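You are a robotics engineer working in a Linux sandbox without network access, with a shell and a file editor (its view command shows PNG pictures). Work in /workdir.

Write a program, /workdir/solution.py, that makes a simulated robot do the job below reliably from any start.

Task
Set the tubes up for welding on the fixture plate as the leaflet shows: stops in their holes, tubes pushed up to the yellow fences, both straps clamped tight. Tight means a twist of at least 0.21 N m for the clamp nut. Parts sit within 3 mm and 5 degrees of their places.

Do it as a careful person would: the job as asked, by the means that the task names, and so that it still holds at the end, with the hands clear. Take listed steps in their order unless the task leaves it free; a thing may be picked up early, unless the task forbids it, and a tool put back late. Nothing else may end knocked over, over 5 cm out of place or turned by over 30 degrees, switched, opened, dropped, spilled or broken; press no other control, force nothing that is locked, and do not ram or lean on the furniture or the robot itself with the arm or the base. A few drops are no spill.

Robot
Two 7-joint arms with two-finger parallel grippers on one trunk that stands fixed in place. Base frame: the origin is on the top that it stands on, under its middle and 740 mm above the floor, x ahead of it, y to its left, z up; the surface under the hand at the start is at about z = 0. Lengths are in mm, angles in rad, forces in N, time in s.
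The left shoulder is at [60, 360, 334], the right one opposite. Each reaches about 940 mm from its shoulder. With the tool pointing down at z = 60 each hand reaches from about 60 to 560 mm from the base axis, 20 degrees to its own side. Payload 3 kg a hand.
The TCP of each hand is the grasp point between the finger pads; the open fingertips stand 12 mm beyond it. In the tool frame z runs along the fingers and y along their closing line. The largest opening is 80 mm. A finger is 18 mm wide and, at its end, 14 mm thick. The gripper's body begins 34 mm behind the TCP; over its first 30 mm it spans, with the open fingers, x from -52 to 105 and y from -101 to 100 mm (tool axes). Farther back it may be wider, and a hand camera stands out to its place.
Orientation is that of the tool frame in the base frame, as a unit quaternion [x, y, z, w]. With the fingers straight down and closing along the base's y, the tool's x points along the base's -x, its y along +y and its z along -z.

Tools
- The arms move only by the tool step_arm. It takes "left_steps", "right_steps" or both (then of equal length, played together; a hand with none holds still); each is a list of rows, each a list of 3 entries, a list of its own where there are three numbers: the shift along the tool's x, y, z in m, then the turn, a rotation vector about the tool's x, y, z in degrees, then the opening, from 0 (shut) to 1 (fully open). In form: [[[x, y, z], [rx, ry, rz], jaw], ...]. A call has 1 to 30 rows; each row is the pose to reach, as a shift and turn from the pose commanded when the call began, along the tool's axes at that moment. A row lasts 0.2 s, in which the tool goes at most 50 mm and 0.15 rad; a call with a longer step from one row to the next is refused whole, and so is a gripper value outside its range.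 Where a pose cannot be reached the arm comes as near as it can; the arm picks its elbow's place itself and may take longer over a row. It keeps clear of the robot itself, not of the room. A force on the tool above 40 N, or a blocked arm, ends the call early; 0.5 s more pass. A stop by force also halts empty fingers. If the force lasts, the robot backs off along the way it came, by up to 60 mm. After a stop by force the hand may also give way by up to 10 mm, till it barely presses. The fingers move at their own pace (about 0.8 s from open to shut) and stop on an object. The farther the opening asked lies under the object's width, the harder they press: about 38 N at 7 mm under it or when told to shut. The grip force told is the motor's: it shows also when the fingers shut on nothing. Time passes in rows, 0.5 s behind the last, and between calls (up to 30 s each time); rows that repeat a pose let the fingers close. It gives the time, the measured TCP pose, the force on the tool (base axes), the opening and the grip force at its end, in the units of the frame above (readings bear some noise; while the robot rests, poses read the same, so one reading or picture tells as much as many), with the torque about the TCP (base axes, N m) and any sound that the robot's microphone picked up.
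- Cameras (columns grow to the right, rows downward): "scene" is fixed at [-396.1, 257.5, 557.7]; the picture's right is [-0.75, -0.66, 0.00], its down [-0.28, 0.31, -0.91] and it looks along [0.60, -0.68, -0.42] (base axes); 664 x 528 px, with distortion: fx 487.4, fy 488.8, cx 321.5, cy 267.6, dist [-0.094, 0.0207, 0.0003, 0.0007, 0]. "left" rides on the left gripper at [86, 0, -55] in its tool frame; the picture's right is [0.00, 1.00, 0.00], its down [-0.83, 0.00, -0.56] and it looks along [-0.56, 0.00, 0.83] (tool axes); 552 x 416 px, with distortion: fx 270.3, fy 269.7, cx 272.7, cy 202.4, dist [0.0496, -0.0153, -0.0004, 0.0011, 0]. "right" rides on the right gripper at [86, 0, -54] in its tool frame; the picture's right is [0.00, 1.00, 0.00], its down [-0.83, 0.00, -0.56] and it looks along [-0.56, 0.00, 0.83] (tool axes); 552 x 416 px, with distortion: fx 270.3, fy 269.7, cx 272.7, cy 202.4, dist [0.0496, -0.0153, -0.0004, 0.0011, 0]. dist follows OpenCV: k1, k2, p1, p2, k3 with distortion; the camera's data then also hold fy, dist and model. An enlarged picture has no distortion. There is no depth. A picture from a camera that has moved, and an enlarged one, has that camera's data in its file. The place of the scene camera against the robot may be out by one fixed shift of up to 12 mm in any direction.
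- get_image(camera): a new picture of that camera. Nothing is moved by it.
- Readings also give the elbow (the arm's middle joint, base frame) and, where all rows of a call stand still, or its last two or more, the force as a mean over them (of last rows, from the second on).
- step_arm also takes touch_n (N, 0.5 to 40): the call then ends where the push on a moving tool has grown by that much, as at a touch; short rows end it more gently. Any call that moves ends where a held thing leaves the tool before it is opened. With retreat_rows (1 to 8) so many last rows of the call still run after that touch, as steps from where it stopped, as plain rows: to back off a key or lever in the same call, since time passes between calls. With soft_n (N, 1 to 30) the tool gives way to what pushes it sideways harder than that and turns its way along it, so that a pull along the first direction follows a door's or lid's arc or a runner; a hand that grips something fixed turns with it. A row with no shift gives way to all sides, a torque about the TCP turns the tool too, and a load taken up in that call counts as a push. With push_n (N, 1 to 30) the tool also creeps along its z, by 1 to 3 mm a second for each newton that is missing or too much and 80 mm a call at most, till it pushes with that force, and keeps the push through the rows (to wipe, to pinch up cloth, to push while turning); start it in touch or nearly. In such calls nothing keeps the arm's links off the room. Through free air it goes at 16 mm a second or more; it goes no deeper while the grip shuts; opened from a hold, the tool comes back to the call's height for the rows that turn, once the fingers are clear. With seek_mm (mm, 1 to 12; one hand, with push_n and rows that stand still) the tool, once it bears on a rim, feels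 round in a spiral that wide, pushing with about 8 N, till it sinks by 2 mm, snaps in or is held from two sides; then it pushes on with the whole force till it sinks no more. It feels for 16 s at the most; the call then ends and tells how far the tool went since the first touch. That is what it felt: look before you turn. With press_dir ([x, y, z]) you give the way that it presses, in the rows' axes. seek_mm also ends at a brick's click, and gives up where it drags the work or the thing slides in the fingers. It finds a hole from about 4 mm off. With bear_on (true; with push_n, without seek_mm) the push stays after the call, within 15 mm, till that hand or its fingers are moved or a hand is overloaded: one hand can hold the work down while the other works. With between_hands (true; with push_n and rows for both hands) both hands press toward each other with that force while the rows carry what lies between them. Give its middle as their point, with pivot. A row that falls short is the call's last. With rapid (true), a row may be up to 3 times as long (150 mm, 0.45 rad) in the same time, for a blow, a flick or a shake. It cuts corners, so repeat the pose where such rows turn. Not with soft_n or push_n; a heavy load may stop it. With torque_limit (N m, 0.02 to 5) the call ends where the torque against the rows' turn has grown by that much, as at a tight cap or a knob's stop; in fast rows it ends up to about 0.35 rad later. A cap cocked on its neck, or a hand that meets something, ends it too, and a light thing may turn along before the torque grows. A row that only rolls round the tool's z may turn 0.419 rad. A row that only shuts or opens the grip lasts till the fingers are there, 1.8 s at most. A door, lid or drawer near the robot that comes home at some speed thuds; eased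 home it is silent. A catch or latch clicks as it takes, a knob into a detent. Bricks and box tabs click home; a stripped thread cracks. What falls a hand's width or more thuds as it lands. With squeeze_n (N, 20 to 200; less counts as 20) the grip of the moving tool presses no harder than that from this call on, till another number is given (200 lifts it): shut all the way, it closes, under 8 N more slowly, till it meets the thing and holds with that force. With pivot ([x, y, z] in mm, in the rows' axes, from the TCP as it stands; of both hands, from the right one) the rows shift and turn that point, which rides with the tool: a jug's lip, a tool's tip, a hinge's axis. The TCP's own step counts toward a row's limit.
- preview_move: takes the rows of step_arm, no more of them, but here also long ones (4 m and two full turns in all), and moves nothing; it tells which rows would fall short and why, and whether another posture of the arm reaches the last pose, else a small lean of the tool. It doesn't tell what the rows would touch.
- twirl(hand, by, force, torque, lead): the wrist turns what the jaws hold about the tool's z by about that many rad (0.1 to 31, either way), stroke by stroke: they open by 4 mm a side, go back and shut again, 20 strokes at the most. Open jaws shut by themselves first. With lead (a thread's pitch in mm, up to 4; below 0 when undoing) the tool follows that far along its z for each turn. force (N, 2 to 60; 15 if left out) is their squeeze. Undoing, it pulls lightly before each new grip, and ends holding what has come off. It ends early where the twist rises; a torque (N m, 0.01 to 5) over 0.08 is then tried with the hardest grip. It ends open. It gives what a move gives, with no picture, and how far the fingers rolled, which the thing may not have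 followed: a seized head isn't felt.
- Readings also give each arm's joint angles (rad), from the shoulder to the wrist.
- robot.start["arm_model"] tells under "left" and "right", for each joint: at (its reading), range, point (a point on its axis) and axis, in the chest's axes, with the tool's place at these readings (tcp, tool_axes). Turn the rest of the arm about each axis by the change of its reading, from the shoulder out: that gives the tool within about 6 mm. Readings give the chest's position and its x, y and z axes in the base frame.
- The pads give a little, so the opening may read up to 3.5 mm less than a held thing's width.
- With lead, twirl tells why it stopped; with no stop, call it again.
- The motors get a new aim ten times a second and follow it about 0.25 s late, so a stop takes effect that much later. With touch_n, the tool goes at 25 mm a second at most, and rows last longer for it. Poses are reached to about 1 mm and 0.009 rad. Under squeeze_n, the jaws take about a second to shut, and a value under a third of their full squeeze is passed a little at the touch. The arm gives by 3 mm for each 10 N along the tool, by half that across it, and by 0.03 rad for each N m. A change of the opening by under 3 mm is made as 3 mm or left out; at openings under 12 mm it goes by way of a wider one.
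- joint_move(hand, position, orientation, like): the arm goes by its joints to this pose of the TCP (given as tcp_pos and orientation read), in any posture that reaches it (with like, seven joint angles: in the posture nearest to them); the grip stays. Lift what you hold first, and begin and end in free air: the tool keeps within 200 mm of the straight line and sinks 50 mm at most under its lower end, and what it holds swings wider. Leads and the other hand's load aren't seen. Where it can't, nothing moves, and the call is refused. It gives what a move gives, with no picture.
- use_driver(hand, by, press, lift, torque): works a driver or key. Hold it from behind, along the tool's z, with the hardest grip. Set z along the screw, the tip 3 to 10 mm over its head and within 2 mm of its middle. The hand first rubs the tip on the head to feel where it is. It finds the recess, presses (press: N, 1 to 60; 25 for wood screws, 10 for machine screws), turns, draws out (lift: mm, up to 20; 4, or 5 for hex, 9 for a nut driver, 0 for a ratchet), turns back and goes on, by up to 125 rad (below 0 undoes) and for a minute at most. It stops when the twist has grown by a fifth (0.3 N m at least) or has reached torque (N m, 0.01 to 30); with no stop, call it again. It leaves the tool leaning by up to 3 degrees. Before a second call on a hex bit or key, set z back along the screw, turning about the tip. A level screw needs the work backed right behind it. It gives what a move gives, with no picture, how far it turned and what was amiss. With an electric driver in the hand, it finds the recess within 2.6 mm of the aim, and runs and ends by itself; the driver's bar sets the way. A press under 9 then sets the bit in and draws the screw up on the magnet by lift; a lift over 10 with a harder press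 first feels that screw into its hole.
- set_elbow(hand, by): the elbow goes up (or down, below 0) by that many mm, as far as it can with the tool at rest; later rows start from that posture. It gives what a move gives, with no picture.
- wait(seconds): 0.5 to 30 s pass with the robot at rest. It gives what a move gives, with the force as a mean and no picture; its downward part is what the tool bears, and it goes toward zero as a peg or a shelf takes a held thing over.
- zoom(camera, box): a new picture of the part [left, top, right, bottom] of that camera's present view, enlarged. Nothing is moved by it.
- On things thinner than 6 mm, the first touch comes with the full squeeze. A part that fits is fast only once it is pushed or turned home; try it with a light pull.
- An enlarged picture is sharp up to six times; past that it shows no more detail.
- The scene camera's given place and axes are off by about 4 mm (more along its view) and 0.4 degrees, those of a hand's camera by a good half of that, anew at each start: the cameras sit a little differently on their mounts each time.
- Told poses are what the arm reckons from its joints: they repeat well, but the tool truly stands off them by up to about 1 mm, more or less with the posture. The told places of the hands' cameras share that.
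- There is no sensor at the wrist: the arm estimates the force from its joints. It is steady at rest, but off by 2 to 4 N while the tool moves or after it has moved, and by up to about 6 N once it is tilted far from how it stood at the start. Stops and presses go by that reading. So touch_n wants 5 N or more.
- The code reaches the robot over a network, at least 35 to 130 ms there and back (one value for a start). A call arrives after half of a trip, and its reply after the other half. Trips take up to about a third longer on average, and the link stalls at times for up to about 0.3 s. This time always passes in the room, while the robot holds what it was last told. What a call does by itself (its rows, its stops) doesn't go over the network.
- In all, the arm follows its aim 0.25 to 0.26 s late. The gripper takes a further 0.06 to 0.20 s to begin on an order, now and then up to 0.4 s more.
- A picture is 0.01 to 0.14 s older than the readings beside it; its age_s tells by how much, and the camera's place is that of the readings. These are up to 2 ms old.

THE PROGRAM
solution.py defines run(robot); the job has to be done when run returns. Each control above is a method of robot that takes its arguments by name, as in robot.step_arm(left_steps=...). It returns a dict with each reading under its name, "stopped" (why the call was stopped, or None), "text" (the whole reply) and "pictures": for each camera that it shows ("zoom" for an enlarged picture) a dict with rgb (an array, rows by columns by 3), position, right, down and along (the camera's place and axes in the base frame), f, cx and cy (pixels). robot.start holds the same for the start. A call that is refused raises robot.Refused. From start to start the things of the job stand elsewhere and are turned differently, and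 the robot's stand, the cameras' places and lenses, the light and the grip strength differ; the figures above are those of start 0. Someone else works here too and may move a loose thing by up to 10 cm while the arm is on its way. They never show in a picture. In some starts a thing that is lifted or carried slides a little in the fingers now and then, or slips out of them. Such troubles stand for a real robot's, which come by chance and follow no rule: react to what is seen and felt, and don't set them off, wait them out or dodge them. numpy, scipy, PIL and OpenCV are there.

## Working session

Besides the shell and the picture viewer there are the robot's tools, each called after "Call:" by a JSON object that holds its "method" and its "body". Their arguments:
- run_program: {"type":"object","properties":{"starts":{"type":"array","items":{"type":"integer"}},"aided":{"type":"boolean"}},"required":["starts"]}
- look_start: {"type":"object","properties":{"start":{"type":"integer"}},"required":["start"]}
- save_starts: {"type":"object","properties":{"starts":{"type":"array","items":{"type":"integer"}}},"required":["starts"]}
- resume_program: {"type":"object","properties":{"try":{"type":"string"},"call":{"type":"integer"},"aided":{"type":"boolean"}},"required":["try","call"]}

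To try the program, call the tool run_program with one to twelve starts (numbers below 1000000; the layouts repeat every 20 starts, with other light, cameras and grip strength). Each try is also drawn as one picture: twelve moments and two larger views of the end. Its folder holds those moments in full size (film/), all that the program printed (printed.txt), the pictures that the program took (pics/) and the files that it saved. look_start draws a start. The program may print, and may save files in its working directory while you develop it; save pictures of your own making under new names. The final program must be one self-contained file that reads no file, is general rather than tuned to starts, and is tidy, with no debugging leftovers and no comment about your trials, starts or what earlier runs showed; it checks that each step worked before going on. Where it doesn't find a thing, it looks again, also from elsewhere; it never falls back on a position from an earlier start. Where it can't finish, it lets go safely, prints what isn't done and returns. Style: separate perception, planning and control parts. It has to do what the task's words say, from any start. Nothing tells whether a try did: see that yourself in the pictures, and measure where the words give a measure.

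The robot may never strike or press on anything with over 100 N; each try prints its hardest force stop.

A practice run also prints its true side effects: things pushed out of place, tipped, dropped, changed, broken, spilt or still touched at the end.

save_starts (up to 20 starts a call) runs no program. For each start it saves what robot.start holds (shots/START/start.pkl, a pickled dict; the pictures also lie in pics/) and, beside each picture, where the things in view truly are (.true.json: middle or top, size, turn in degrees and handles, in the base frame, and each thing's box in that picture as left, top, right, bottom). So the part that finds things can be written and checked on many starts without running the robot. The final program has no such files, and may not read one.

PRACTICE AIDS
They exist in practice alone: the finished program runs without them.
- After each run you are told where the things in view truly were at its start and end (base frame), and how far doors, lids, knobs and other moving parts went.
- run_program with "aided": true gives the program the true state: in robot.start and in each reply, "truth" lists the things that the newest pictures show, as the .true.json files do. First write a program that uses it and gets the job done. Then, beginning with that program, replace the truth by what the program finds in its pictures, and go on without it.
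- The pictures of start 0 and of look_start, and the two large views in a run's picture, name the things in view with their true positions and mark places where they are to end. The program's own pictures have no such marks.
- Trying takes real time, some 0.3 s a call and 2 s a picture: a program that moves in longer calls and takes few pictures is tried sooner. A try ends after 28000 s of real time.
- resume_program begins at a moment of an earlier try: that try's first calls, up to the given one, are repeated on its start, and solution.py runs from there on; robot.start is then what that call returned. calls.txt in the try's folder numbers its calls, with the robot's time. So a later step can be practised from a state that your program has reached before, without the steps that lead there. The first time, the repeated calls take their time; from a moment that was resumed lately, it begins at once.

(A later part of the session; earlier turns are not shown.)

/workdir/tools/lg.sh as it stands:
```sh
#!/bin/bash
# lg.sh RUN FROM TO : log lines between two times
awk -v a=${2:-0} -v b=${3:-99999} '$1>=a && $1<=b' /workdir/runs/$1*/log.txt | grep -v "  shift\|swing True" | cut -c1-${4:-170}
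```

Call:
{"method": "run_program", "body": {"starts": [55]}}

```text
start 55: the program ran to its end; ended at 1396 s after 719 calls; force stops 0; side effects: none; picture: runs/031_start55/film.png
truly, at the start (base frame, mm): long tube middle [336.0, 3.0, 13.0], turned -6.0 degrees; long tube middle [428.0, -91.0, 13.0], turned 1.0 degrees; short tube middle [153.0, -152.0, 13.0], turned 51.0 degrees; short tube middle [494.0, -232.0, 13.0], turned -93.0 degrees; short tube middle [392.0, -731.0, 13.0], turned 164.0 degrees; round stop middle [234.0, -559.0, 17.0], turned -23.0 degrees; round stop middle [438.0, -497.0, 17.0], turned 86.0 degrees; round stop middle [492.0, -499.0, 17.0], turned -7.0 degrees; round stop middle [433.0, -583.0, 17.0], turned 92.0 degrees; round stop middle [469.0, -430.0, 12.0], turned -98.0 degrees; clamp strap middle [413.0, -647.0, 6.0], turned -82.0 degrees; clamp nut middle [501.0, -438.0, 6.0], turned -108.0 degrees; clamp nut middle [497.0, -360.0, 6.0], turned -158.0 degrees; stop block middle [260.0, -665.0, 9.0], turned -90.0 degrees; welding leaflet middle [644.0, -345.0, 133.0], turned -89.0 degrees; rubber glide middle [486.0, 94.0, 6.0], turned -90.0 degrees
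truly, at the end (base frame, mm): long tube middle [390.0, -366.0, 33.0], turned 90.0 degrees; long tube middle [241.0, -365.0, 33.0], turned -90.0 degrees; short tube middle [316.0, -240.0, 33.0], turned 180.0 degrees; short tube middle [316.0, -339.0, 33.0], turned 0.0 degrees; short tube middle [316.0, -490.0, 33.0], turned 180.0 degrees; round stop middle [315.0, -515.0, 26.0], turned -160.0 degrees; round stop middle [215.0, -465.0, 26.0], turned 169.0 degrees; round stop middle [315.0, -365.0, 26.0], turned 116.0 degrees; round stop middle [315.0, -315.0, 26.0], turned 23.0 degrees; round stop middle [215.0, -265.0, 26.0], turned -39.0 degrees; round stop middle [315.0, -465.0, 26.0], turned -78.0 degrees; clamp strap middle [314.0, -415.0, 51.0], turned -90.0 degrees; clamp strap middle [315.0, -265.0, 51.0], turned -90.0 degrees; clamp nut middle [315.0, -415.0, 63.0], turned -83.0 degrees; clamp nut middle [315.0, -265.0, 63.0], turned 107.0 degrees; stop block middle [260.0, -665.0, 9.0], turned -90.0 degrees
Looking again: the stop is not in the fingers.
Looking again: the short tube is not in the fingers.
The tubes are set up and both straps are clamped.
```

View /workdir/runs/031_start55/film.png

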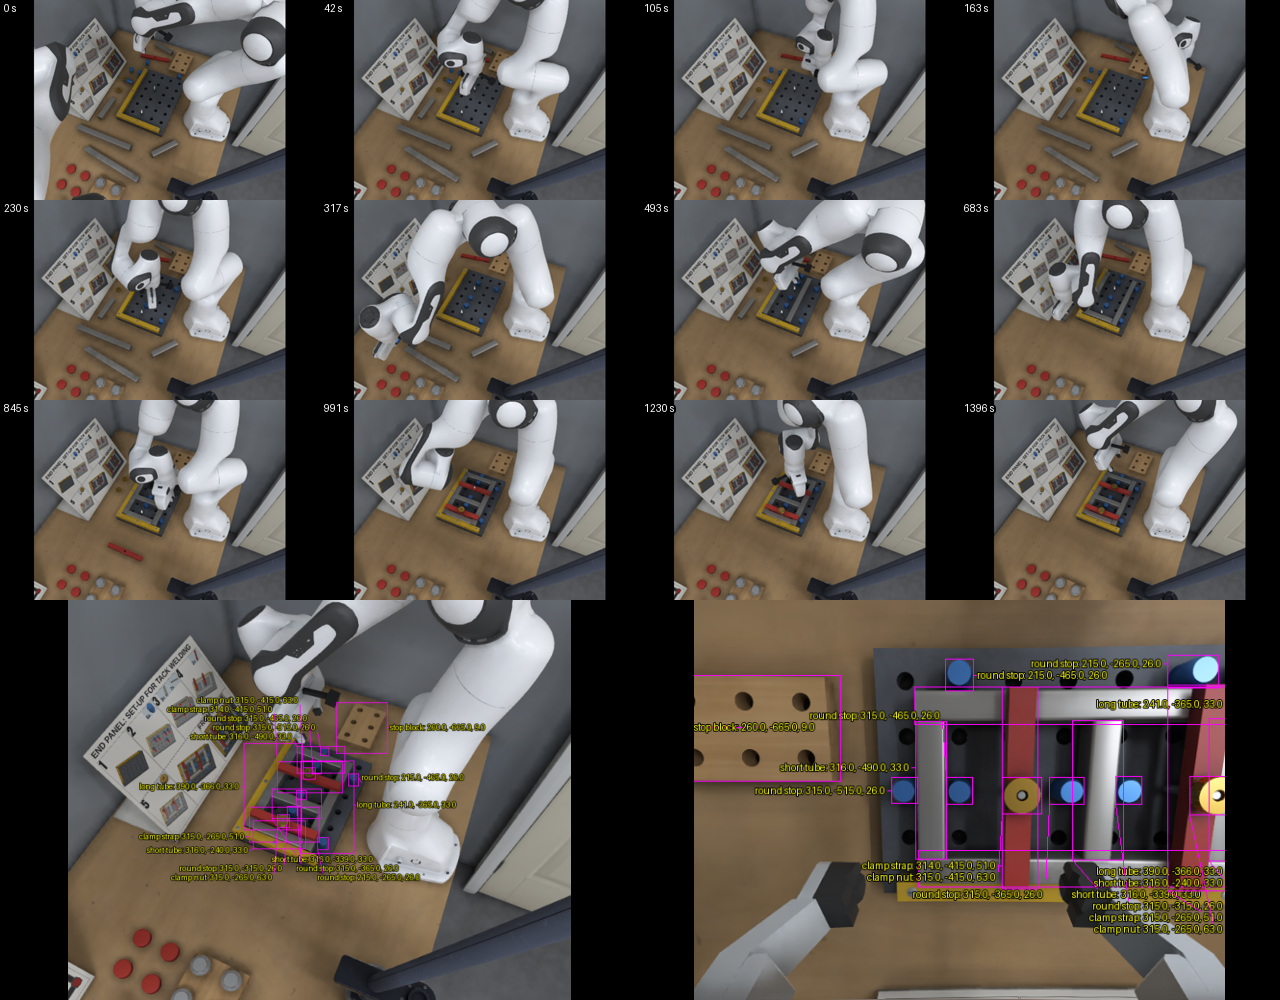

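```bash
cd /workdir && tools/lg.sh 031 0 1400 150 | grep -v "roll\|settle\|held" | head -150
```

```text
  45 stock v12 13s [6, 2, 3, 2, 2] plate [ 365.17 -264.76   19.9 ] clutter []
  45 == put_in stop [-150.     0.    11.5] ck1
  45 pick the stop at (433, -583) cost 0.0 0.2 0.8 (433,-583,28.9 y0 p0) -> (215,-265,37.4 y-134 p0) open 40.0 40.0
  70   descend gap 0.5 off [0.38 0.19] cmd [0.12 0.11 0.1 ] deg 0.38 F [-0.5  1.1  1.4] 
  73   picked w 22.7 F [-1.   1.  -0.4]
  85   play False [ 214.9 -264.1   48.9] want [ 214.49 -263.78   38.34] F [0.7 0.4 0.7] in row 5 : changed by as much as was asked
  87   play False [ 214.8 -263.8   48.6] want [ 214.49 -263.78   38.34] F [-0.6  0.6  0. ] in row 3 : changed by as much as was asked
  87   descend gap 10.3 off [0.1  0.39] cmd [ 0.1   0.39 10.33] deg 0.06 F [-0.6  0.6  0. ] in row 3 : changed by as much as was asked
  96 == put_in stop [-150.  -200.    11.5] ck2
  96 pick the stop at (234, -559) cost 0.0 0.2 0.6 (234,-559,28.9 y90 p0) -> (215,-465,37.4 y120 p0) open 40.0 40.0
 105   descend gap -0.0 off [-0.4  0.5] cmd [-0.2  0.5  0.1] deg 0.20 F [-0.5  0.4  1.1] 
 108 PRINT Looking again: the stop is not in the fingers.
 130   review v21 True 
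 130 stock v21 13s [5, 2, 3, 2, 2] plate [ 365.17 -264.76   19.9 ] clutter []
 130 == put_in stop [-150.  -200.    11.5] ck3
 130 pick the stop at (27, -671) cost 0.0 0.2 0.6 (27,-671,28.9 y0 p0) -> (215,-465,37.4 y120 p0) open 40.0 40.0
 158   descend gap 0.5 off [-0.6  -0.25] cmd [-0.31 -0.05  0.4 ] deg 0.34 F [0.4 0.8 0.7] 
 161   picked w 22.7 F [-0.7  0.3 -2.2]
 176   descend gap -0.2 off [0.25 0.75] cmd [0.25 0.15 0.02] deg 0.24 F [-1.5  4.3  1.8] 
 178 == put_in stop [-50.  -50.   11.5] ck4
 178 pick the stop at (493, -499) cost 0.0 0.2 0.2 (493,-499,28.9 y0 p0) -> (315,-315,37.4 y30 p0) open 40.0 40.0
 189   descend gap -0.2 off [-0.21 -0.07] cmd [-0.19 -0.43 -0.3 ] deg 0.34 F [ 0.3 -0.3  1.6] 
 192   picked w 22.7 F [-0.3  0.7 -0.7]
 204   descend gap 0.5 off [-0.14 -0.15] cmd [ 0.04 -0.05  0.16] deg 0.42 F [-0.3  0.7  1.4] 
 207 == put_in stop [ -50.  -100.    11.5] ck5
 207 pick the stop at (438, -497) cost 0.0 1.6 0.2 (438,-497,28.9 y0 p0) -> (315,-365,37.4 y30 p0) open 40.0 40.0
 216   descend gap -0.6 off [-0.21 -0.18] cmd [ 0.11  0.18 -0.7 ] deg 0.32 F [ 0.2 -0.3  1.5] 
 219   picked w 22.7 F [-0.3  0.  -2.2]
 232   descend gap 0.8 off [-0.33 -0.2 ] cmd [ 0.43  0.7  -0.02] deg 0.44 F [-1.6 -3.7  2.8] 
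 235 == put_in stop [ -50.  -200.    11.5] ck6
 235 freeing the stop at (475, -432) Transfer the stop at (475, -432) 1s
 235 pick the stop at (475, -432) cost 2.0 0.2 0.8 (475,-432,17.9 y174 p0) -> (596,24,17.9 y-45 p0) open 40.0 40.0
 247   descend gap -0.5 off [0.45 0.42] cmd [ 0.45  0.18 -0.2 ] deg 0.38 F [-0.4  1.   1.4] 
 250   picked w 22.7 F [-1.2  1.3 -0.9]
 264   descend gap 2.5 off [0.67 0.03] cmd [-0.07 -0.23  0.1 ] deg 0.26 F [-2.3 -1.   5.2] 
 267 pick the stop at (597, 24) cost 2.3 1.0 0.1 (590,31,18.7 y135 p54) -> (314,-471,40.8 y75 p-36) open 40.0 40.0
 277   descend gap -0.1 off [ 0.25 -0.55] cmd [ 0.15 -0.16 -0.23] deg 0.11 F [0.9 0.9 0.8] 
 280   picked w 22.7 F [ 0.6  0.  -2.3]
 290   descend gap -0.2 off [-0.2  -0.21] cmd [-0.1  -0.39 -0.07] deg 0.16 F [-1.5  1.4  0.2] 
 292 == put_in stop [ -50.  -250.    11.5] ck7
 292 freeing the stop at (197, -578) Transfer the stop at (197, -578) 2s
 292 pick the stop at (197, -578) cost 4.0 0.6 0.7 (202,-575,17.9 y120 p0) -> (594,18,17.7 y0 p-15) open 44.5 50.5
 305   descend gap -0.0 off [0.03 0.12] cmd [-0.03  0.08 -0.1 ] deg 0.32 F [-1.6 -0.5  0.7] 
 308   picked w 33.9 F [-0.3 -0.3 -2. ]
 322   play False [595.4  18.5  27.4] want [594.54  18.42  22.46] F [-1.6  0.5  0.7] in row 13 : changed by as much as was asked
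 323   play True [595.7  18.7  27.4] want [594.54  18.42  22.46] F [-2.9 -1.1  9.9] 
 324   play False [596.   18.7  26.6] want [593.35  18.12  13.52] F [-0.7  0.3  0.3] in row 5 : changed by as much as was asked
 326   play False [596.2  18.9  26.5] want [593.35  18.12  13.52] F [-0.9  1.7  0.8] in row 5 : changed by as much as was asked
 326   descend gap 8.0 off [1.66 0.48] cmd [1.66 0.48 8.04] deg 0.43 F [-0.9  1.7  0.8] in row 5 : changed by as much as was asked
 329 pick the stop at (598, 25) cost 2.3 2.5 0.2 (598,33,19.4 y-90 p-34) -> (312,-521,40.1 y-119 p56) open 40.0 40.0
 343   descend gap -0.5 off [-0.06  0.26] cmd [-0.14  0.24 -0.21] deg 0.11 F [ 1.3 -0.8 -0.7] 
 346   picked w 22.2 F [ 1.2  0.7 -1.4]
 358   play False [ 313.  -522.    53.4] want [ 312.33 -522.49   40.3 ] F [-0.9  1.2 -1.2] in row 4 : changed by as much as was asked
 360   play False [ 312.5 -522.4   53. ] want [ 312.33 -522.49   40.3 ] F [-1.1  0.8 -1. ] in row 3 : changed by as much as was asked
 360   descend gap 13.0 off [ 0.88 -0.35] cmd [ 0.88 -0.35 13.  ] deg 0.35 F [-1.1  0.8 -1. ] in row 3 : changed by as much as was asked
 367 == put_in long tube [ 25.5 -99.5  12.5] ck8
 367 pick the long tube at (335, 4) cost 0.0 0.3 2.3 (335,4,19.9 y173 p0) -> (370,-373,39.9 y-89 p0) open 41.0 31.0
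 377   descend gap 0.2 off [ 0.3  -0.02] cmd [-0.2  -0.08  0.1 ] deg 0.48 F [0.1 0.8 0.3] 
 380   picked w 25.3 F [-0.2  0.3 -3.9]
 395   descend gap 1.9 off [0.15 0.82] cmd [-0.25  0.38 -0.08] deg 0.08 F [-0.6  0.2  3.6] 
 405   inspect v38 long tube [-21.3   -6.91   0.  ] deg -0.08
 405 shove () the long tube at (369, -371) [ 0.01  6.94 -0.  ] (369,-527,38.9 y89 p0) cost 0.1
 415   descend gap 0.4 off [-0.11  0.47] cmd [0.3  0.13 0.3 ] deg 0.43 F [-0.6  0.8  0.5] 
 417   play True [ 369.8 -511.9   39.2] want [ 369.32 -509.53   38.9 ] F [ 0.6 -7.6  0.5] 
 425   inspect v39 long tube [-20.81  -0.38   0.  ] deg -0.21
 425 shove () the long tube at (370, -365) [20.81 -0.06 -0.  ] (339,-389,45.9 y0 p0) cost 1.1
 437   descend gap 0.3 off [-0.04 -0.2 ] cmd [ 0.24 -0.1  -0.1 ] deg 0.33 F [0.1 1.7 1.5] 
 440   play True [ 368.6 -389.6   46.1] want [ 370.35 -389.4    45.9 ] F [-8.5  0.8  1.2] 
 449   inspect v40 long tube [-0.29 -1.   -0.  ] deg -0.04
 449 == put_in long tube [-123.5  -99.5   12.5] ck9
 449 pick the long tube at (429, -90) cost 0.4 0.3 0.9 (441,-89,19.9 y1 p0) -> (270,-385,39.9 y-89 p0) open 41.0 35.0
 458   descend gap -0.4 off [-0.08 -0.08] cmd [-0.22  0.08 -0.1 ] deg 0.44 F [0.1 1.8 1.9] 
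 461   picked w 25.3 F [ 0.2  1.6 -3.9]
 480   play False [ 270.9 -385.3   40.4] want [ 270.16 -384.85   39.27] F [-1.1  0.  -4.1] in row 6 : changed by as much as was asked
 480   play True [ 270.6 -384.2   39.8] want [ 270.16 -384.85   39.27] F [-0.7  0.9  3.7] 
 480   descend gap 1.0 off [0.87 0.92] cmd [0.43 0.28 0.48] deg 0.20 F [-0.7  0.9  3.7] 
 491   inspect v43 long tube [28.62 -7.63  0.  ] deg -0.12
 491 shove () the long tube at (270, -372) [ 0.01  7.57 -0.  ] (270,-527,38.9 y89 p0) cost 0.2
 503   descend gap -0.0 off [0.28 0.05] cmd [ 0.72 -0.05  0.5 ] deg 0.14 F [-0.6  0.3  0.9] 
 504   play True [ 270.1 -511.4   39.2] want [ 270.15 -509.67   38.9 ] F [-0.2 -7.4  0.2] 
 514   inspect v44 long tube [29.   -0.28  0.  ] deg -0.07
 514 shove (-1.2,) the long tube at (271, -365) [-30.9    0.02   0.  ] (306,-389,38.9 y89 p0) cost 2.6
 527   descend gap -0.0 off [ 0.28 -0.23] cmd [ 0.42 -0.17 -0.1 ] deg 0.04 F [0.3 0.5 0.8] 
 530   play True [ 267.1 -389.4   39.3] want [ 267.51 -389.35   38.9 ] F [0.7 1.1 0.7] 
 540   inspect v45 long tube [-0.1  -1.22  0.  ] deg -1.58
 540 shove (np.float64(0.5985228905662552),) the long tube at (242, -366) [-1.8   0.05  0.  ] (272,-366,38.9 y178 p0) cost 0.5
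 553   descend gap 0.8 off [-0.22  0.58] cmd [-0.08  0.12  0.2 ] deg 0.17 F [0.4 0.3 0.9] 
 554   play True [ 260.9 -365.9   39.2] want [ 260.72 -366.07   38.9 ] F [2.4 0.3 1.4] 
 564   inspect v46 long tube [-2.41 -0.91  0.  ] deg -0.20
 576   review v49 True lo(-0.4,-1.1,0.2) lo(-2.3,-0.9,0.1)
 576 == put_in short tube [-49.   25.5  12.5] ck10
 576 pick the short tube at (152, -151) cost 3.4 0.2 2.9 (167,-133,28.9 y-128 p0) -> (291,-240,54.4 y0 p0) open 41.0 41.0
 593   descend gap -0.3 off [-0.59  0.22] cmd [ 0.09 -0.12 -0.2 ] deg 0.27 F [-1.   1.3  0.8] 
 596   picked w 25.1 F [-0.1  1.9 -2.4]
 598 PRINT Looking again: the short tube is not in the fingers.
 622   review v56 True lo(-0.9,-1.0,0.1) lo(-2.9,-0.9,0.0)
 622 stock v56 15s [0, 0, 3, 2, 2] plate [ 365.17 -264.76   19.9 ] clutter []
 622 == put_in short tube [-49.   25.5  12.5] ck11
 622 pick the short tube at (186, 38) cost 3.4 0.4 2.9 (194,61,28.9 y-108 p0) -> (291,-240,54.4 y0 p0) open 41.0 41.0
 650   descend gap 0.3 off [-0.28 -0.02] cmd [-0.02 -0.08 -0.1 ] deg 0.23 F [0.  0.4 0.6] 
 653   picked w 25.0 F [-1.5  1.1 -2.8]
 666   descend gap 0.1 off [ 0.51 -0.18] cmd [ 0.29  0.19 -0.22] deg 0.27 F [-0.1  0.7  0.1] 
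 668 == put_in short tube [-49.  -75.   12.5] ck12
 668 freeing the short tube at (494, -232) Stroke the short tube at (494, -232) 1s
 668 drag the short tube at (494, -232) [-24.98   1.03  -0.  ] (494,-232,36.9 y-2 p0) cost 0.2
 680   descend gap 0.6 off [0.16 0.19] cmd [-0.05 -0.19  0.6 ] deg 0.12 F [ 0.4 -0.3  1.2] 
 682   bear True {} [ 493.7 -232.    37.4] F [-4.67 -1.64 14.84] 
 684   bear True {} [ 472.2 -231.7   37.5] F [ 6.9  1.4 15. ] 
 685 pick the short tube at (469, -231) cost 1.4 0.3 1.9 (470,-207,19.9 y-92 p0) -> (291,-340,39.9 y0 p0) open 41.0 41.0
 694   descend gap -0.1 off [0.08 0.26] cmd [-0.18  0.44  0.1 ] deg 0.46 F [-0.5  0.   0.1] 
 697   picked w 25.3 F [-1.   0.3 -3.3]
 712   descend gap 0.3 off [0.46 0.4 ] cmd [0.34 0.6  0.02] deg 0.41 F [0.6 1.9 0.8] 
 715 == put_in short tube [ -49.  -225.    12.5] ck13
 715 freeing the strap at (414, -648) Transfer the strap at (414, -648) 0s
 715 freeing the short tube at (393, -730) Transfer the strap at (414, -648) 2s
 715 pick the strap at (414, -648) cost 0.0 0.3 0.2 (414,-648,13.9 y8 p0) -> (308,-72,13.9 y0 p0) open 38.0 38.0
 728   descend gap 0.1 off [-0.11 -0.27] cmd [ 0.11 -0.03  0.1 ] deg 0.37 F [-0.2  1.8  0.4] 
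 731   picked w 21.8 F [-0.5  1.2 -2.4]
 741   descend gap -0.3 off [ 0.94 -0.02] cmd [ 0.26  0.22 -0.12] deg 0.08 F [ 0.3  1.  -0.2] 
 744 freeing the short tube at (393, -731) Stroke the short tube at (393, -731) 1s
 744 drag the short tube at (393, -731) [13.64 48.1  -0.  ] (393,-731,38.8 y-105 p-15) cost 1.1
 755   descend gap 0.6 off [-0.27 -0.65] cmd [-0.13 -0.25  0.72] deg 0.15 F [-0.3  1.5  0.5] 
 756   bear True {} [ 393.3 -731.2   39.6] F [-3.22  2.61 14.64] 
 760   bear True {} [ 406.7 -684.6   39.2] F [-2.4 -5.9 16.7] 
 761 pick the short tube at (404, -686) cost 1.4 0.3 1.9 (381,-679,19.9 y-15 p0) -> (291,-490,39.9 y0 p0) open 41.0 41.0
 771   descend gap -0.1 off [ 0.15 -0.23] cmd [0.16 0.33 0.5 ] deg 0.36 F [0.5 1.2 1.2] 
 774   picked w 25.3 F [-0.3  1.1 -3.7]
 786   descend gap 0.3 off [ 0.05 -0.42] cmd [0.25 0.12 0.22] deg 0.45 F [-1.4  0.7  0.8] 
 807   review v71 True lo(-0.3,-1.1,0.2) lo(-2.4,-0.9,0.2) sh(-0.8,-4.0,0.1) sh(-0.5,0.4,0.4) sh(-0.8,0.0,0.2)
 811   inspect v72 short tube [-0.57 -4.78  0.  ] deg 0.99
 811 shove () the short tube at (316, -244) [-0.08  4.77 -0.  ] (339,-279,45.9 y-178 p0) cost 1.6
 823   descend gap -0.1 off [0.56 0.27] cmd [ 0.24  0.33 -0.3 ] deg 0.35 F [-0.1  0.5  0.2] 
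 825   play True [ 337.9 -265.4   46. ] want [ 338.28 -264.2    45.9 ] F [ 0.2 -4.6 -0.3] 
 834   inspect v73 short tube [-0.01 -0.73 -0.  ] deg 0.35
 836   inspect v74 long tube [-2.46 -0.91  0.  ] deg -0.20
 836 shove () the long tube at (239, -365) [ 2.46 -0.01  0.  ] (208,-365,40.8 y179 p-15) cost 1.7
 850   descend gap -0.2 off [ 0.48 -0.35] cmd [ 0.72 -0.26 -0.18] deg 0.41 F [0.6 0.9 1.7] 
 851   play True [ 218.9 -365.    41.2] want [ 220.18 -365.19   40.82] F [-3.7  1.6  1. ] 
 862   inspect v75 long tube [-0.23 -0.74  0.  ] deg -0.17
 874   review v78 True lo(-0.3,-1.1,0.2) lo(-0.2,-0.7,0.2) sh(-0.0,0.1,0.8) sh(0.2,0.6,0.2) sh(-0.4,0.0,0.1)
 874 == put_in strap [-50.   0.  31.] ck14
 874 pick the strap at (309, -72) cost 0.0 0.2 0.3 (309,-72,13.9 y0 p0) -> (315,-265,58.9 y0 p0) open 38.0 38.0
 885   descend gap -0.3 off [0.34 0.01] cmd [-0.14  0.19 -0.2 ] deg 0.17 F [-0.2  1.3  0.9] 
 888   picked w 21.8 F [-0.7  1.2 -2.7]
 902   descend gap -0.1 off [0.04 0.05] cmd [ 0.16  0.35 -0.19] deg 0.47 F [0.3 0.6 0. ] 
 904 == put_in strap [ -50. -150.   31.] ck15
 904 pick the strap at (103, -578) cost 0.0 0.2 0.2 (103,-578,13.9 y83 p0) -> (315,-415,58.9 y0 p0) open 38.0 38.0
 915   descend gap 0.2 off [ 0.01 -0.59] cmd [ 0.09 -0.01  0.3 ] deg 0.23 F [ 0.1 -0.2  1.4] 
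 918   picked w 21.8 F [-0.1  0.5 -1.1]
 931   descend gap 0.3 off [-0.13  0.01] cmd [-0.17  0.09  0.25] deg 0.24 F [-0.1 -0.3 -0.4] 
```

Call:
{"method": "run_program", "body": {"starts": [56,57,58,60,61,62,64,68,70,72]}}

```text
start 56: the program ran to its end; ended at 1252 s after 632 calls; force stops 1, the hardest at 40 N; side effects: none; picture: runs/032_start56/film.png
truly, at the start (base frame, mm): long tube middle [300.0, 104.0, 13.0], turned 3.0 degrees; long tube middle [347.0, 46.0, 13.0], turned 1.0 degrees; short tube middle [115.0, -78.0, 13.0], turned -17.0 degrees; short tube middle [466.0, -88.0, 13.0], turned 97.0 degrees; short tube middle [453.0, -613.0, 13.0], turned 180.0 degrees; round stop middle [466.0, -360.0, 17.0], turned -94.0 degrees; round stop middle [338.0, -457.0, 17.0], turned -57.0 degrees; round stop middle [399.0, -658.0, 17.0], turned -145.0 degrees; clamp strap middle [419.0, -511.0, 6.0], turned -93.0 degrees; clamp strap middle [414.0, -569.0, 6.0], turned -89.0 degrees; clamp nut middle [496.0, -422.0, 6.0], turned -22.0 degrees; clamp nut middle [473.0, -272.0, 6.0], turned -20.0 degrees; welding leaflet middle [644.0, -237.0, 133.0], turned -91.0 degrees; stop block middle [260.0, -565.0, 9.0], turned -90.0 degrees; rubber glide middle [486.0, 194.0, 6.0], turned -90.0 degrees
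truly, at the end (base frame, mm): long tube middle [241.0, -265.0, 33.0], turned -90.0 degrees; long tube middle [390.0, -265.0, 33.0], turned -90.0 degrees; short tube middle [316.0, -240.0, 33.0], turned 0.0 degrees; short tube middle [316.0, -140.0, 33.0], turned 0.0 degrees; short tube middle [316.0, -390.0, 33.0], turned -180.0 degrees; round stop middle [215.0, -165.0, 26.0], turned -50.0 degrees; round stop middle [315.0, -215.0, 26.0], turned -117.0 degrees; round stop middle [315.0, -365.0, 26.0], turned -107.0 degrees; round stop middle [315.0, -265.0, 26.0], turned 12.0 degrees; round stop middle [315.0, -415.0, 26.0], turned 65.0 degrees; round stop middle [215.0, -365.0, 26.0], turned 31.0 degrees; clamp strap middle [315.0, -165.0, 51.0], turned 90.0 degrees; clamp strap middle [315.0, -315.0, 51.0], turned -90.0 degrees; clamp nut middle [315.0, -315.0, 63.0], turned -99.0 degrees; clamp nut middle [315.0, -165.0, 63.0], turned -88.0 degrees; stop block middle [260.0, -565.0, 9.0], turned -90.0 degrees
Looking again: the short tube at (453, -577) is no longer there.
The tubes are set up and both straps are clamped.

start 57: the program ran to its end; ended at 1475 s after 604 calls; force stops 1, the hardest at 64 N; side effects: none; picture: runs/032_start57/film.png
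truly, at the start (base frame, mm): long tube middle [347.0, -69.0, 13.0], turned -2.0 degrees; long tube middle [275.0, -159.0, 13.0], turned 0.0 degrees; short tube middle [476.0, -416.0, 13.0], turned -112.0 degrees; short tube middle [323.0, -248.0, 13.0], turned -47.0 degrees; short tube middle [424.0, -806.0, 13.0], turned -2.0 degrees; round stop middle [368.0, -875.0, 17.0], turned 176.0 degrees; round stop middle [471.0, -656.0, 17.0], turned -114.0 degrees; round stop middle [177.0, -678.0, 17.0], turned -34.0 degrees; round stop middle [613.0, -806.0, 17.0], turned 143.0 degrees; round stop middle [225.0, -876.0, 17.0], turned 139.0 degrees; round stop middle [122.0, -566.0, 17.0], turned 19.0 degrees; clamp strap middle [425.0, -700.0, 6.0], turned -90.0 degrees; clamp strap middle [420.0, -752.0, 6.0], turned -81.0 degrees; clamp nut middle [458.0, -534.0, 6.0], turned 93.0 degrees; clamp nut middle [473.0, -583.0, 6.0], turned -98.0 degrees; rubber glide middle [486.0, -6.0, 6.0], turned -90.0 degrees
truly, at the end (base frame, mm): long tube middle [390.0, -467.0, 33.0], turned -90.0 degrees; long tube middle [311.0, -191.0, 13.0], turned -180.0 degrees; short tube middle [515.0, -452.0, 13.0], turned -103.0 degrees; short tube middle [311.0, -340.0, 33.0], turned 0.0 degrees; short tube middle [348.0, -415.0, 33.0], turned -74.0 degrees; round stop middle [352.0, -533.0, 32.0], turned -62.0 degrees; round stop middle [366.0, -375.0, 32.0], turned 0.0 degrees; round stop middle [133.0, -413.0, 12.0], turned 27.0 degrees; round stop middle [315.0, -615.0, 26.0], turned -88.0 degrees; round stop middle [215.0, -565.0, 26.0], turned 11.0 degrees; clamp strap middle [425.0, -700.0, 6.0], turned -90.0 degrees; clamp nut middle [458.0, -534.0, 6.0], turned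 93.0 degrees; knurled foot middle [259.0, -6.0, 24.0], turned -90.0 degrees; knurled foot middle [331.0, -6.0, 24.0], turned -90.0 degrees; knurled foot middle [259.0, 66.0, 24.0], turned -90.0 degrees; foot block middle [295.0, 30.0, 11.0], turned -90.0 degrees
Looking again: the short tube at (324, -248) is no longer there.
Looking again: the short tube is not in the fingers.
Looking again: the short tube is not in the fingers.
Looking again: the short tube is not in the fingers.
Looking again: the short tube at (316, -446) is no longer there.
Looking again: the short tube at (262, -541) is no longer there.
Looking again: the short tube is not in the fingers.
Looking again: no stop can be gripped.
Looking again: no stop can be gripped.
Looking again: no stop can be gripped.
Looking again: no stop can be gripped.
Looking again: no stop can be gripped.
Looking again: no stop can be gripped.
Looking again: no stop can be gripped.
The job is not finished: the attempts with the stop have run out.
Not done: put in (stop), put in (stop), put in (stop), put in (stop), push home (long tube), put in (long tube), push back (long t

start 58: the program ran to its end; ended at 911 s after 463 calls; force stops 0; side effects: none; picture: runs/032_start58/film.png
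truly, at the start (base frame, mm): long tube middle [374.0, 4.0, 13.0], turned 1.0 degrees; long tube middle [294.0, -54.0, 13.0], turned 0.0 degrees; short tube middle [237.0, -153.0, 13.0], turned -157.0 degrees; short tube middle [423.0, -328.0, 13.0], turned -109.0 degrees; short tube middle [352.0, -716.0, 13.0], turned -1.0 degrees; round stop middle [411.0, -512.0, 17.0], turned -92.0 degrees; round stop middle [345.0, -581.0, 12.0], turned -1.0 degrees; round stop middle [400.0, -557.0, 17.0], turned 22.0 degrees; round stop middle [369.0, -656.0, 17.0], turned -157.0 degrees; round stop middle [296.0, -595.0, 17.0], turned -54.0 degrees; clamp strap middle [443.0, -603.0, 6.0], turned 91.0 degrees; clamp strap middle [430.0, -761.0, 6.0], turned -89.0 degrees; clamp nut middle [438.0, -177.0, 6.0], turned 94.0 degrees; clamp nut middle [438.0, -438.0, 6.0], turned -103.0 degrees; welding leaflet middle [580.0, -356.0, 133.0], turned -93.0 degrees; rubber glide middle [436.0, 94.0, 6.0], turned -90.0 degrees
truly, at the end (base frame, mm): long tube middle [202.0, -365.0, 33.0], turned 83.0 degrees; long tube middle [340.0, -365.0, 33.0], turned 90.0 degrees; short tube middle [237.0, -153.0, 13.0], turned -157.0 degrees; short tube middle [423.0, -328.0, 13.0], turned -109.0 degrees; short tube middle [352.0, -716.0, 13.0], turned -1.0 degrees; round stop middle [265.0, -315.0, 26.0], turned -91.0 degrees; round stop middle [265.0, -515.0, 26.0], turned 91.0 degrees; round stop middle [265.0, -465.0, 26.0], turned -172.0 degrees; round stop middle [265.0, -365.0, 26.0], turned 67.0 degrees; round stop middle [165.0, -265.0, 26.0], turned 128.0 degrees; round stop middle [165.0, -465.0, 26.0], turned 52.0 degrees; clamp strap middle [443.0, -603.0, 6.0], turned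 91.0 degrees; clamp strap middle [430.0, -761.0, 6.0], turned -89.0 degrees; clamp nut middle [438.0, -177.0, 6.0], turned 94.0 degrees; clamp nut middle [438.0, -438.0, 6.0], turned -103.0 degrees; knurled foot middle [209.0, 94.0, 24.0], turned -90.0 degrees
Looking again: the stop is not in the fingers.
Looking again: the stop does not go down into its place.
Looking again: the long tube at (190, -365) is not to be seen where it was put.
Looking again: the long tube at (197, -372) is not to be seen where it was put.
Looking again: the long tube at (202, -372) is not to be seen where it was put.
Looking again: the long tube at (201, -366) is not to be seen where it was put.
Looking again: the long tube at (204, -367) is not to be seen where it was put.
Looking again: the long tube at (197, -367) is not to be seen where it was put.
Looking again: the long tube at (202, -366) is not to be seen where it was put.
The job is not finished: the attempts with the long tube have run out.
Not done: push back (long tube), put in (short tube), put in (short tube), put in (short tube), look over (long tube), push home (

start 60: the program ran to its end; ended at 1172 s after 623 calls; force stops 0; side effects: none; picture: runs/032_start60/film.png
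truly, at the start (base frame, mm): long tube middle [454.0, -92.0, 13.0], turned 9.0 degrees; long tube middle [318.0, -186.0, 13.0], turned 1.0 degrees; short tube middle [404.0, -257.0, 13.0], turned -177.0 degrees; short tube middle [515.0, -806.0, 13.0], turned 179.0 degrees; round stop middle [87.0, -527.0, 17.0], turned -150.0 degrees; round stop middle [168.0, -803.0, 17.0], turned -122.0 degrees; round stop middle [37.0, -731.0, 17.0], turned -91.0 degrees; round stop middle [163.0, -556.0, 17.0], turned -136.0 degrees; round stop middle [93.0, -780.0, 17.0], turned 41.0 degrees; round stop middle [68.0, -592.0, 17.0], turned -51.0 degrees; clamp strap middle [458.0, -704.0, 6.0], turned -85.0 degrees; clamp strap middle [415.0, -752.0, 6.0], turned -92.0 degrees; clamp nut middle [491.0, -436.0, 6.0], turned -119.0 degrees; clamp nut middle [472.0, -543.0, 6.0], turned 152.0 degrees; rubber glide middle [486.0, -6.0, 6.0], turned -90.0 degrees; rubber glide middle [486.0, 66.0, 6.0], turned -90.0 degrees
truly, at the end (base frame, mm): long tube middle [390.0, -465.0, 33.0], turned -90.0 degrees; long tube middle [241.0, -465.0, 33.0], turned -90.0 degrees; short tube middle [316.0, -440.0, 33.0], turned -180.0 degrees; short tube middle [316.0, -340.0, 33.0], turned 180.0 degrees; short tube middle [316.0, -589.0, 33.0], turned 180.0 degrees; round stop middle [315.0, -565.0, 26.0], turned 165.0 degrees; round stop middle [315.0, -465.0, 26.0], turned 28.0 degrees; round stop middle [215.0, -365.0, 26.0], turned 45.0 degrees; round stop middle [215.0, -565.0, 26.0], turned -137.0 degrees; round stop middle [315.0, -615.0, 26.0], turned 159.0 degrees; round stop middle [315.0, -415.0, 26.0], turned -21.0 degrees; clamp strap middle [316.0, -515.0, 51.0],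 turned 90.0 degrees; clamp strap middle [315.0, -364.0, 51.0], turned 90.0 degrees; clamp nut middle [315.0, -365.0, 63.0], turned -56.0 degrees; clamp nut middle [315.0, -515.0, 63.0], turned 94.0 degrees; stop block middle [260.0, -765.0, 9.0], turned -90.0 degrees
Looking again: the stop at (95, -780) is no longer there.
The tubes are set up and both straps are clamped.

start 61: the program ran to its end; ended at 1407 s after 708 calls; force stops 0; side effects: none; picture: runs/032_start61/film.png
truly, at the start (base frame, mm): long tube middle [525.0, -3.0, 13.0], turned -178.0 degrees; long tube middle [365.0, -60.0, 13.0], turned 0.0 degrees; short tube middle [184.0, -111.0, 13.0], turned -179.0 degrees; short tube middle [371.0, -148.0, 13.0], turned -24.0 degrees; short tube middle [398.0, -722.0, 13.0], turned -36.0 degrees; round stop middle [381.0, -640.0, 17.0], turned 90.0 degrees; round stop middle [291.0, -769.0, 17.0], turned 176.0 degrees; round stop middle [475.0, -364.0, 17.0], turned 6.0 degrees; round stop middle [340.0, -574.0, 12.0], turned 2.0 degrees; clamp strap middle [425.0, -601.0, 6.0], turned -89.0 degrees; clamp strap middle [502.0, -648.0, 6.0], turned -89.0 degrees; clamp nut middle [464.0, -277.0, 6.0], turned -140.0 degrees; clamp nut middle [471.0, -506.0, 6.0], turned 43.0 degrees; welding leaflet middle [632.0, -348.0, 133.0], turned -89.0 degrees; rubber glide middle [486.0, 94.0, 6.0], turned -90.0 degrees; rubber glide middle [414.0, 94.0, 6.0], turned -90.0 degrees
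truly, at the end (base frame, mm): long tube middle [241.0, -365.0, 33.0], turned -90.0 degrees; long tube middle [390.0, -365.0, 33.0], turned -90.0 degrees; short tube middle [316.0, -340.0, 33.0], turned 180.0 degrees; short tube middle [316.0, -240.0, 33.0], turned 0.0 degrees; short tube middle [316.0, -490.0, 33.0], turned 0.0 degrees; round stop middle [315.0, -365.0, 26.0], turned 120.0 degrees; round stop middle [215.0, -265.0, 26.0], turned -18.0 degrees; round stop middle [315.0, -465.0, 26.0], turned -64.0 degrees; round stop middle [315.0, -315.0, 26.0], turned 35.0 degrees; round stop middle [315.0, -515.0, 26.0], turned -166.0 degrees; round stop middle [215.0, -465.0, 26.0], turned 71.0 degrees; clamp strap middle [315.0, -264.0, 51.0], turned -90.0 degrees; clamp strap middle [314.0, -415.0, 51.0], turned -90.0 degrees; clamp nut middle [315.0, -265.0, 63.0], turned -65.0 degrees; clamp nut middle [315.0, -415.0, 63.0], turned 74.0 degrees; stop block middle [260.0, -665.0, 9.0], turned -90.0 degrees
Looking again: the long tube at (239, -366) is not to be seen where it was put.
Looking again: the short tube at (371, -148) is no longer there.
Planning anew: the short tube at (315, -490) is not down in its place.
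The tubes are set up and both straps are clamped.

start 62: the program ran to its end; ended at 1267 s after 651 calls; force stops 0; side effects: none; picture: runs/032_start62/film.png
truly, at the start (base frame, mm): long tube middle [398.0, 6.0, 13.0], turned -172.0 degrees; long tube middle [372.0, -67.0, 13.0], turned -1.0 degrees; short tube middle [381.0, -138.0, 13.0], turned 23.0 degrees; short tube middle [474.0, -362.0, 13.0], turned 75.0 degrees; short tube middle [99.0, -694.0, 13.0], turned 82.0 degrees; round stop middle [347.0, -645.0, 17.0], turned -121.0 degrees; round stop middle [421.0, -598.0, 17.0], turned -136.0 degrees; round stop middle [341.0, -706.0, 17.0], turned -163.0 degrees; round stop middle [368.0, -578.0, 17.0], turned 43.0 degrees; round stop middle [164.0, -726.0, 17.0], turned 57.0 degrees; round stop middle [131.0, -444.0, 17.0], turned 119.0 degrees; clamp strap middle [414.0, -768.0, 6.0], turned -90.0 degrees; clamp strap middle [571.0, -646.0, 6.0], turned -93.0 degrees; clamp nut middle [469.0, -586.0, 6.0], turned -179.0 degrees; clamp nut middle [487.0, -503.0, 6.0], turned -128.0 degrees; rubber glide middle [486.0, 94.0, 6.0], turned -90.0 degrees
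truly, at the end (base frame, mm): long tube middle [241.0, -365.0, 33.0], turned -90.0 degrees; long tube middle [390.0, -365.0, 33.0], turned -90.0 degrees; short tube middle [316.0, -240.0, 33.0], turned 0.0 degrees; short tube middle [316.0, -490.0, 33.0], turned 0.0 degrees; short tube middle [316.0, -340.0, 33.0], turned 180.0 degrees; round stop middle [215.0, -465.0, 26.0], turned 41.0 degrees; round stop middle [315.0, -465.0, 26.0], turned -168.0 degrees; round stop middle [315.0, -365.0, 26.0], turned -43.0 degrees; round stop middle [215.0, -265.0, 26.0], turned -152.0 degrees; round stop middle [315.0, -315.0, 26.0], turned 163.0 degrees; round stop middle [315.0, -515.0, 26.0], turned 43.0 degrees; clamp strap middle [315.0, -415.0, 51.0], turned -90.0 degrees; clamp strap middle [315.0, -266.0, 51.0], turned 90.0 degrees; clamp nut middle [315.0, -415.0, 63.0], turned 33.0 degrees; clamp nut middle [315.0, -265.0, 63.0], turned 142.0 degrees; stop block middle [260.0, -665.0, 9.0], turned -90.0 degrees
Looking again: the stop at (421, -598) is no longer there.
The tubes are set up and both straps are clamped.

start 64: the program ran to its end; ended at 1168 s after 589 calls; force stops 0; side effects: none; picture: runs/032_start64/film.png
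truly, at the start (base frame, mm): long tube middle [341.0, -199.0, 13.0], turned -5.0 degrees; long tube middle [365.0, -260.0, 13.0], turned 0.0 degrees; short tube middle [297.0, -352.0, 13.0], turned 8.0 degrees; short tube middle [484.0, -421.0, 13.0], turned -94.0 degrees; short tube middle [478.0, -823.0, 13.0], turned 9.0 degrees; round stop middle [165.0, -470.0, 17.0], turned 124.0 degrees; round stop middle [442.0, -677.0, 17.0], turned -75.0 degrees; round stop middle [583.0, -907.0, 17.0], turned 21.0 degrees; round stop middle [100.0, -530.0, 17.0], turned 119.0 degrees; round stop middle [96.0, -789.0, 17.0], turned -29.0 degrees; round stop middle [418.0, -982.0, 17.0], turned 156.0 degrees; clamp strap middle [266.0, -755.0, 6.0], turned -90.0 degrees; clamp strap middle [93.0, -656.0, 6.0], turned 12.0 degrees; clamp nut middle [448.0, -323.0, 6.0], turned -10.0 degrees; clamp nut middle [490.0, -581.0, 6.0], turned 43.0 degrees; rubber glide middle [486.0, -34.0, 6.0], turned -90.0 degrees
truly, at the end (base frame, mm): long tube middle [241.0, -566.0, 33.0], turned -90.0 degrees; long tube middle [390.0, -565.0, 33.0], turned -90.0 degrees; short tube middle [316.0, -440.0, 33.0], turned 180.0 degrees; short tube middle [316.0, -689.0, 33.0], turned 0.0 degrees; short tube middle [316.0, -540.0, 33.0], turned 0.0 degrees; round stop middle [315.0, -565.0, 26.0], turned 20.0 degrees; round stop middle [215.0, -665.0, 26.0], turned -75.0 degrees; round stop middle [315.0, -665.0, 26.0], turned 156.0 degrees; round stop middle [315.0, -515.0, 26.0], turned 14.0 degrees; round stop middle [215.0, -465.0, 26.0], turned 104.0 degrees; round stop middle [315.0, -715.0, 26.0], turned -84.0 degrees; clamp strap middle [314.0, -615.0, 51.0], turned -90.0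 degrees; clamp strap middle [315.0, -466.0, 51.0], turned 90.0 degrees; clamp nut middle [315.0, -465.0, 63.0], turned 71.0 degrees; clamp nut middle [315.0, -615.0, 63.0], turned 4.0 degrees; stop block middle [260.0, -865.0, 9.0], turned -90.0 degrees
The tubes are set up and both straps are clamped.

start 68: the program ran to its end; ended at 712 s after 325 calls; force stops 2, the hardest at 40 N; side effects: none; picture: runs/032_start68/film.png
truly, at the start (base frame, mm): long tube middle [274.0, -77.0, 13.0], turned -4.0 degrees; long tube middle [424.0, -150.0, 13.0], turned -1.0 degrees; short tube middle [476.0, -257.0, 13.0], turned -90.0 degrees; short tube middle [517.0, -815.0, 13.0], turned 176.0 degrees; round stop middle [437.0, -503.0, 17.0], turned -78.0 degrees; round stop middle [468.0, -653.0, 17.0], turned 28.0 degrees; round stop middle [125.0, -576.0, 17.0], turned -82.0 degrees; round stop middle [112.0, -798.0, 17.0], turned -98.0 degrees; round stop middle [96.0, -621.0, 17.0], turned -3.0 degrees; round stop middle [159.0, -690.0, 17.0], turned 73.0 degrees; clamp strap middle [472.0, -713.0, 6.0], turned -87.0 degrees; clamp strap middle [412.0, -763.0, 6.0], turned -92.0 degrees; clamp nut middle [310.0, -255.0, 6.0], turned -17.0 degrees; clamp nut middle [450.0, -563.0, 6.0], turned -80.0 degrees; rubber glide middle [486.0, -6.0, 6.0], turned -90.0 degrees; rubber glide middle [414.0, -6.0, 6.0], turned -90.0 degrees
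truly, at the end (base frame, mm): long tube middle [366.0, -504.0, 33.0], turned -90.0 degrees; long tube middle [424.0, -150.0, 13.0], turned -1.0 degrees; short tube middle [203.0, -201.0, 13.0], turned -8.0 degrees; short tube middle [476.0, -257.0, 13.0], turned -90.0 degrees; short tube middle [517.0, -815.0, 13.0], turned 176.0 degrees; round stop middle [315.0, -615.0, 26.0], turned -49.0 degrees; round stop middle [315.0, -565.0, 26.0], turned 164.0 degrees; round stop middle [215.0, -565.0, 26.0], turned -82.0 degrees; round stop middle [315.0, -415.0, 26.0], turned 53.0 degrees; round stop middle [315.0, -465.0, 26.0], turned 28.0 degrees; round stop middle [215.0, -365.0, 26.0], turned -148.0 degrees; clamp strap middle [472.0, -713.0, 6.0], turned -87.0 degrees; clamp strap middle [412.0, -763.0, 6.0], turned -92.0 degrees; clamp nut middle [310.0, -255.0, 6.0], turned -17.0 degrees; clamp nut middle [450.0, -563.0, 6.0], turned -80.0 degrees; knurled foot middle [259.0, -6.0, 24.0], turned -90.0 degrees
Looking again: the fingers met something beside the long tube at (370, -473).
Looking again: the fingers met something beside the long tube at (366, -485).
Looking again: the fingers met something beside the long tube at (366, -485).
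Looking again: the fingers met something beside the long tube at (366, -485).
Looking again: the fingers met something beside the long tube at (366, -485).
Looking again: the fingers met something beside the long tube at (366, -485).
Looking again: the fingers met something beside the long tube at (366, -485).
The job is not finished: the attempts with the long tube have run out.
Not done: push home (long tube), put in (long tube), push back (long tube), put in (short tube), put in (short tube), put in (shor

start 70: the program ran to its end; ended at 1544 s after 645 calls; force stops 0; side effects: none; picture: runs/032_start70/film.png
truly, at the start (base frame, mm): long tube middle [429.0, 5.0, 13.0], turned -7.0 degrees; long tube middle [340.0, -56.0, 13.0], turned 1.0 degrees; short tube middle [287.0, -143.0, 13.0], turned 154.0 degrees; short tube middle [508.0, -124.0, 13.0], turned -4.0 degrees; short tube middle [472.0, -710.0, 13.0], turned -11.0 degrees; round stop middle [354.0, -557.0, 17.0], turned 23.0 degrees; round stop middle [492.0, -502.0, 17.0], turned -165.0 degrees; round stop middle [340.0, -699.0, 17.0], turned 93.0 degrees; clamp strap middle [433.0, -609.0, 6.0], turned -85.0 degrees; clamp strap middle [425.0, -656.0, 6.0], turned -90.0 degrees; clamp nut middle [486.0, -444.0, 6.0], turned 96.0 degrees; clamp nut middle [462.0, -245.0, 6.0], turned -161.0 degrees; welding leaflet middle [641.0, -438.0, 133.0], turned -92.0 degrees; rubber glide middle [486.0, 94.0, 6.0], turned -90.0 degrees; rubber glide middle [414.0, 94.0, 6.0], turned -90.0 degrees; rubber glide middle [486.0, 166.0, 6.0], turned -90.0 degrees
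truly, at the end (base frame, mm): long tube middle [241.0, -365.0, 33.0], turned 91.0 degrees; long tube middle [390.0, -366.0, 33.0], turned -90.0 degrees; short tube middle [287.0, -143.0, 13.0], turned 154.0 degrees; short tube middle [508.0, -124.0, 13.0], turned -4.0 degrees; short tube middle [472.0, -710.0, 13.0], turned -11.0 degrees; round stop middle [315.0, -365.0, 26.0], turned -37.0 degrees; round stop middle [215.0, -465.0, 26.0], turned -51.0 degrees; round stop middle [315.0, -515.0, 26.0], turned 105.0 degrees; round stop middle [238.0, -263.0, 57.0], turned -97.0 degrees; round stop middle [315.0, -315.0, 26.0], turned -106.0 degrees; round stop middle [315.0, -465.0, 26.0], turned 153.0 degrees; clamp strap middle [433.0, -609.0, 6.0], turned -85.0 degrees; clamp strap middle [425.0, -656.0, 6.0], turned -90.0 degrees; clamp nut middle [486.0, -444.0, 6.0], turned 96.0 degrees; clamp nut middle [462.0, -245.0, 6.0], turned -161.0 degrees; knurled foot middle [259.0, 94.0, 24.0], turned -90.0 degrees
Looking again: a part has left its place.
Looking again: no loose stop is to be seen.
Looking again: no loose stop is to be seen.
Looking again: no loose stop is to be seen.
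Looking again: no loose stop is to be seen.
Looking again: no loose stop is to be seen.
Looking again: no loose stop is to be seen.
Looking again: no loose stop is to be seen.
The job is not finished: the attempts with the stop have run out.
Not done: put in (stop), push home (long tube), push back (long tube), put in (short tube), put in (short tube), put in (short tub

start 72: the program ran to its end; ended at 1394 s after 697 calls; force stops 0; side effects: none; picture: runs/032_start72/film.png
truly, at the start (base frame, mm): long tube middle [368.0, -2.0, 13.0], turned -5.0 degrees; long tube middle [365.0, -60.0, 13.0], turned 0.0 degrees; short tube middle [244.0, -129.0, 13.0], turned 22.0 degrees; short tube middle [435.0, -135.0, 13.0], turned 147.0 degrees; short tube middle [392.0, -700.0, 13.0], turned -1.0 degrees; round stop middle [343.0, -560.0, 17.0], turned -141.0 degrees; round stop middle [103.0, -669.0, 17.0], turned 175.0 degrees; round stop middle [96.0, -526.0, 17.0], turned 118.0 degrees; round stop middle [92.0, -621.0, 17.0], turned -36.0 degrees; round stop middle [175.0, -724.0, 17.0], turned 102.0 degrees; round stop middle [476.0, -747.0, 17.0], turned -174.0 degrees; clamp strap middle [425.0, -600.0, 6.0], turned -90.0 degrees; clamp strap middle [469.0, -653.0, 6.0], turned -91.0 degrees; clamp nut middle [498.0, -234.0, 6.0], turned 76.0 degrees; clamp nut middle [480.0, -454.0, 6.0], turned -165.0 degrees; stop block middle [260.0, -665.0, 9.0], turned -90.0 degrees
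truly, at the end (base frame, mm): long tube middle [241.0, -365.0, 33.0], turned 90.0 degrees; long tube middle [390.0, -365.0, 33.0], turned -90.0 degrees; short tube middle [316.0, -340.0, 33.0], turned 0.0 degrees; short tube middle [316.0, -240.0, 33.0], turned 0.0 degrees; short tube middle [316.0, -490.0, 33.0], turned 0.0 degrees; round stop middle [215.0, -265.0, 26.0], turned -6.0 degrees; round stop middle [315.0, -315.0, 26.0], turned -155.0 degrees; round stop middle [315.0, -365.0, 26.0], turned 13.0 degrees; round stop middle [215.0, -465.0, 26.0], turned 33.0 degrees; round stop middle [315.0, -465.0, 26.0], turned -138.0 degrees; round stop middle [315.0, -515.0, 26.0], turned -53.0 degrees; clamp strap middle [315.0, -415.0, 51.0], turned -90.0 degrees; clamp strap middle [314.0, -264.0, 51.0], turned -90.0 degrees; clamp nut middle [315.0, -415.0, 63.0], turned 94.0 degrees; clamp nut middle [315.0, -265.0, 63.0], turned 137.0 degrees; stop block middle [260.0, -665.0, 9.0], turned -90.0 degrees
Looking again: the long tube is not in the fingers.
Looking again: the short tube is not in the fingers.
Looking again: the short tube at (244, -441) is no longer there.
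The tubes are set up and both straps are clamped.
```

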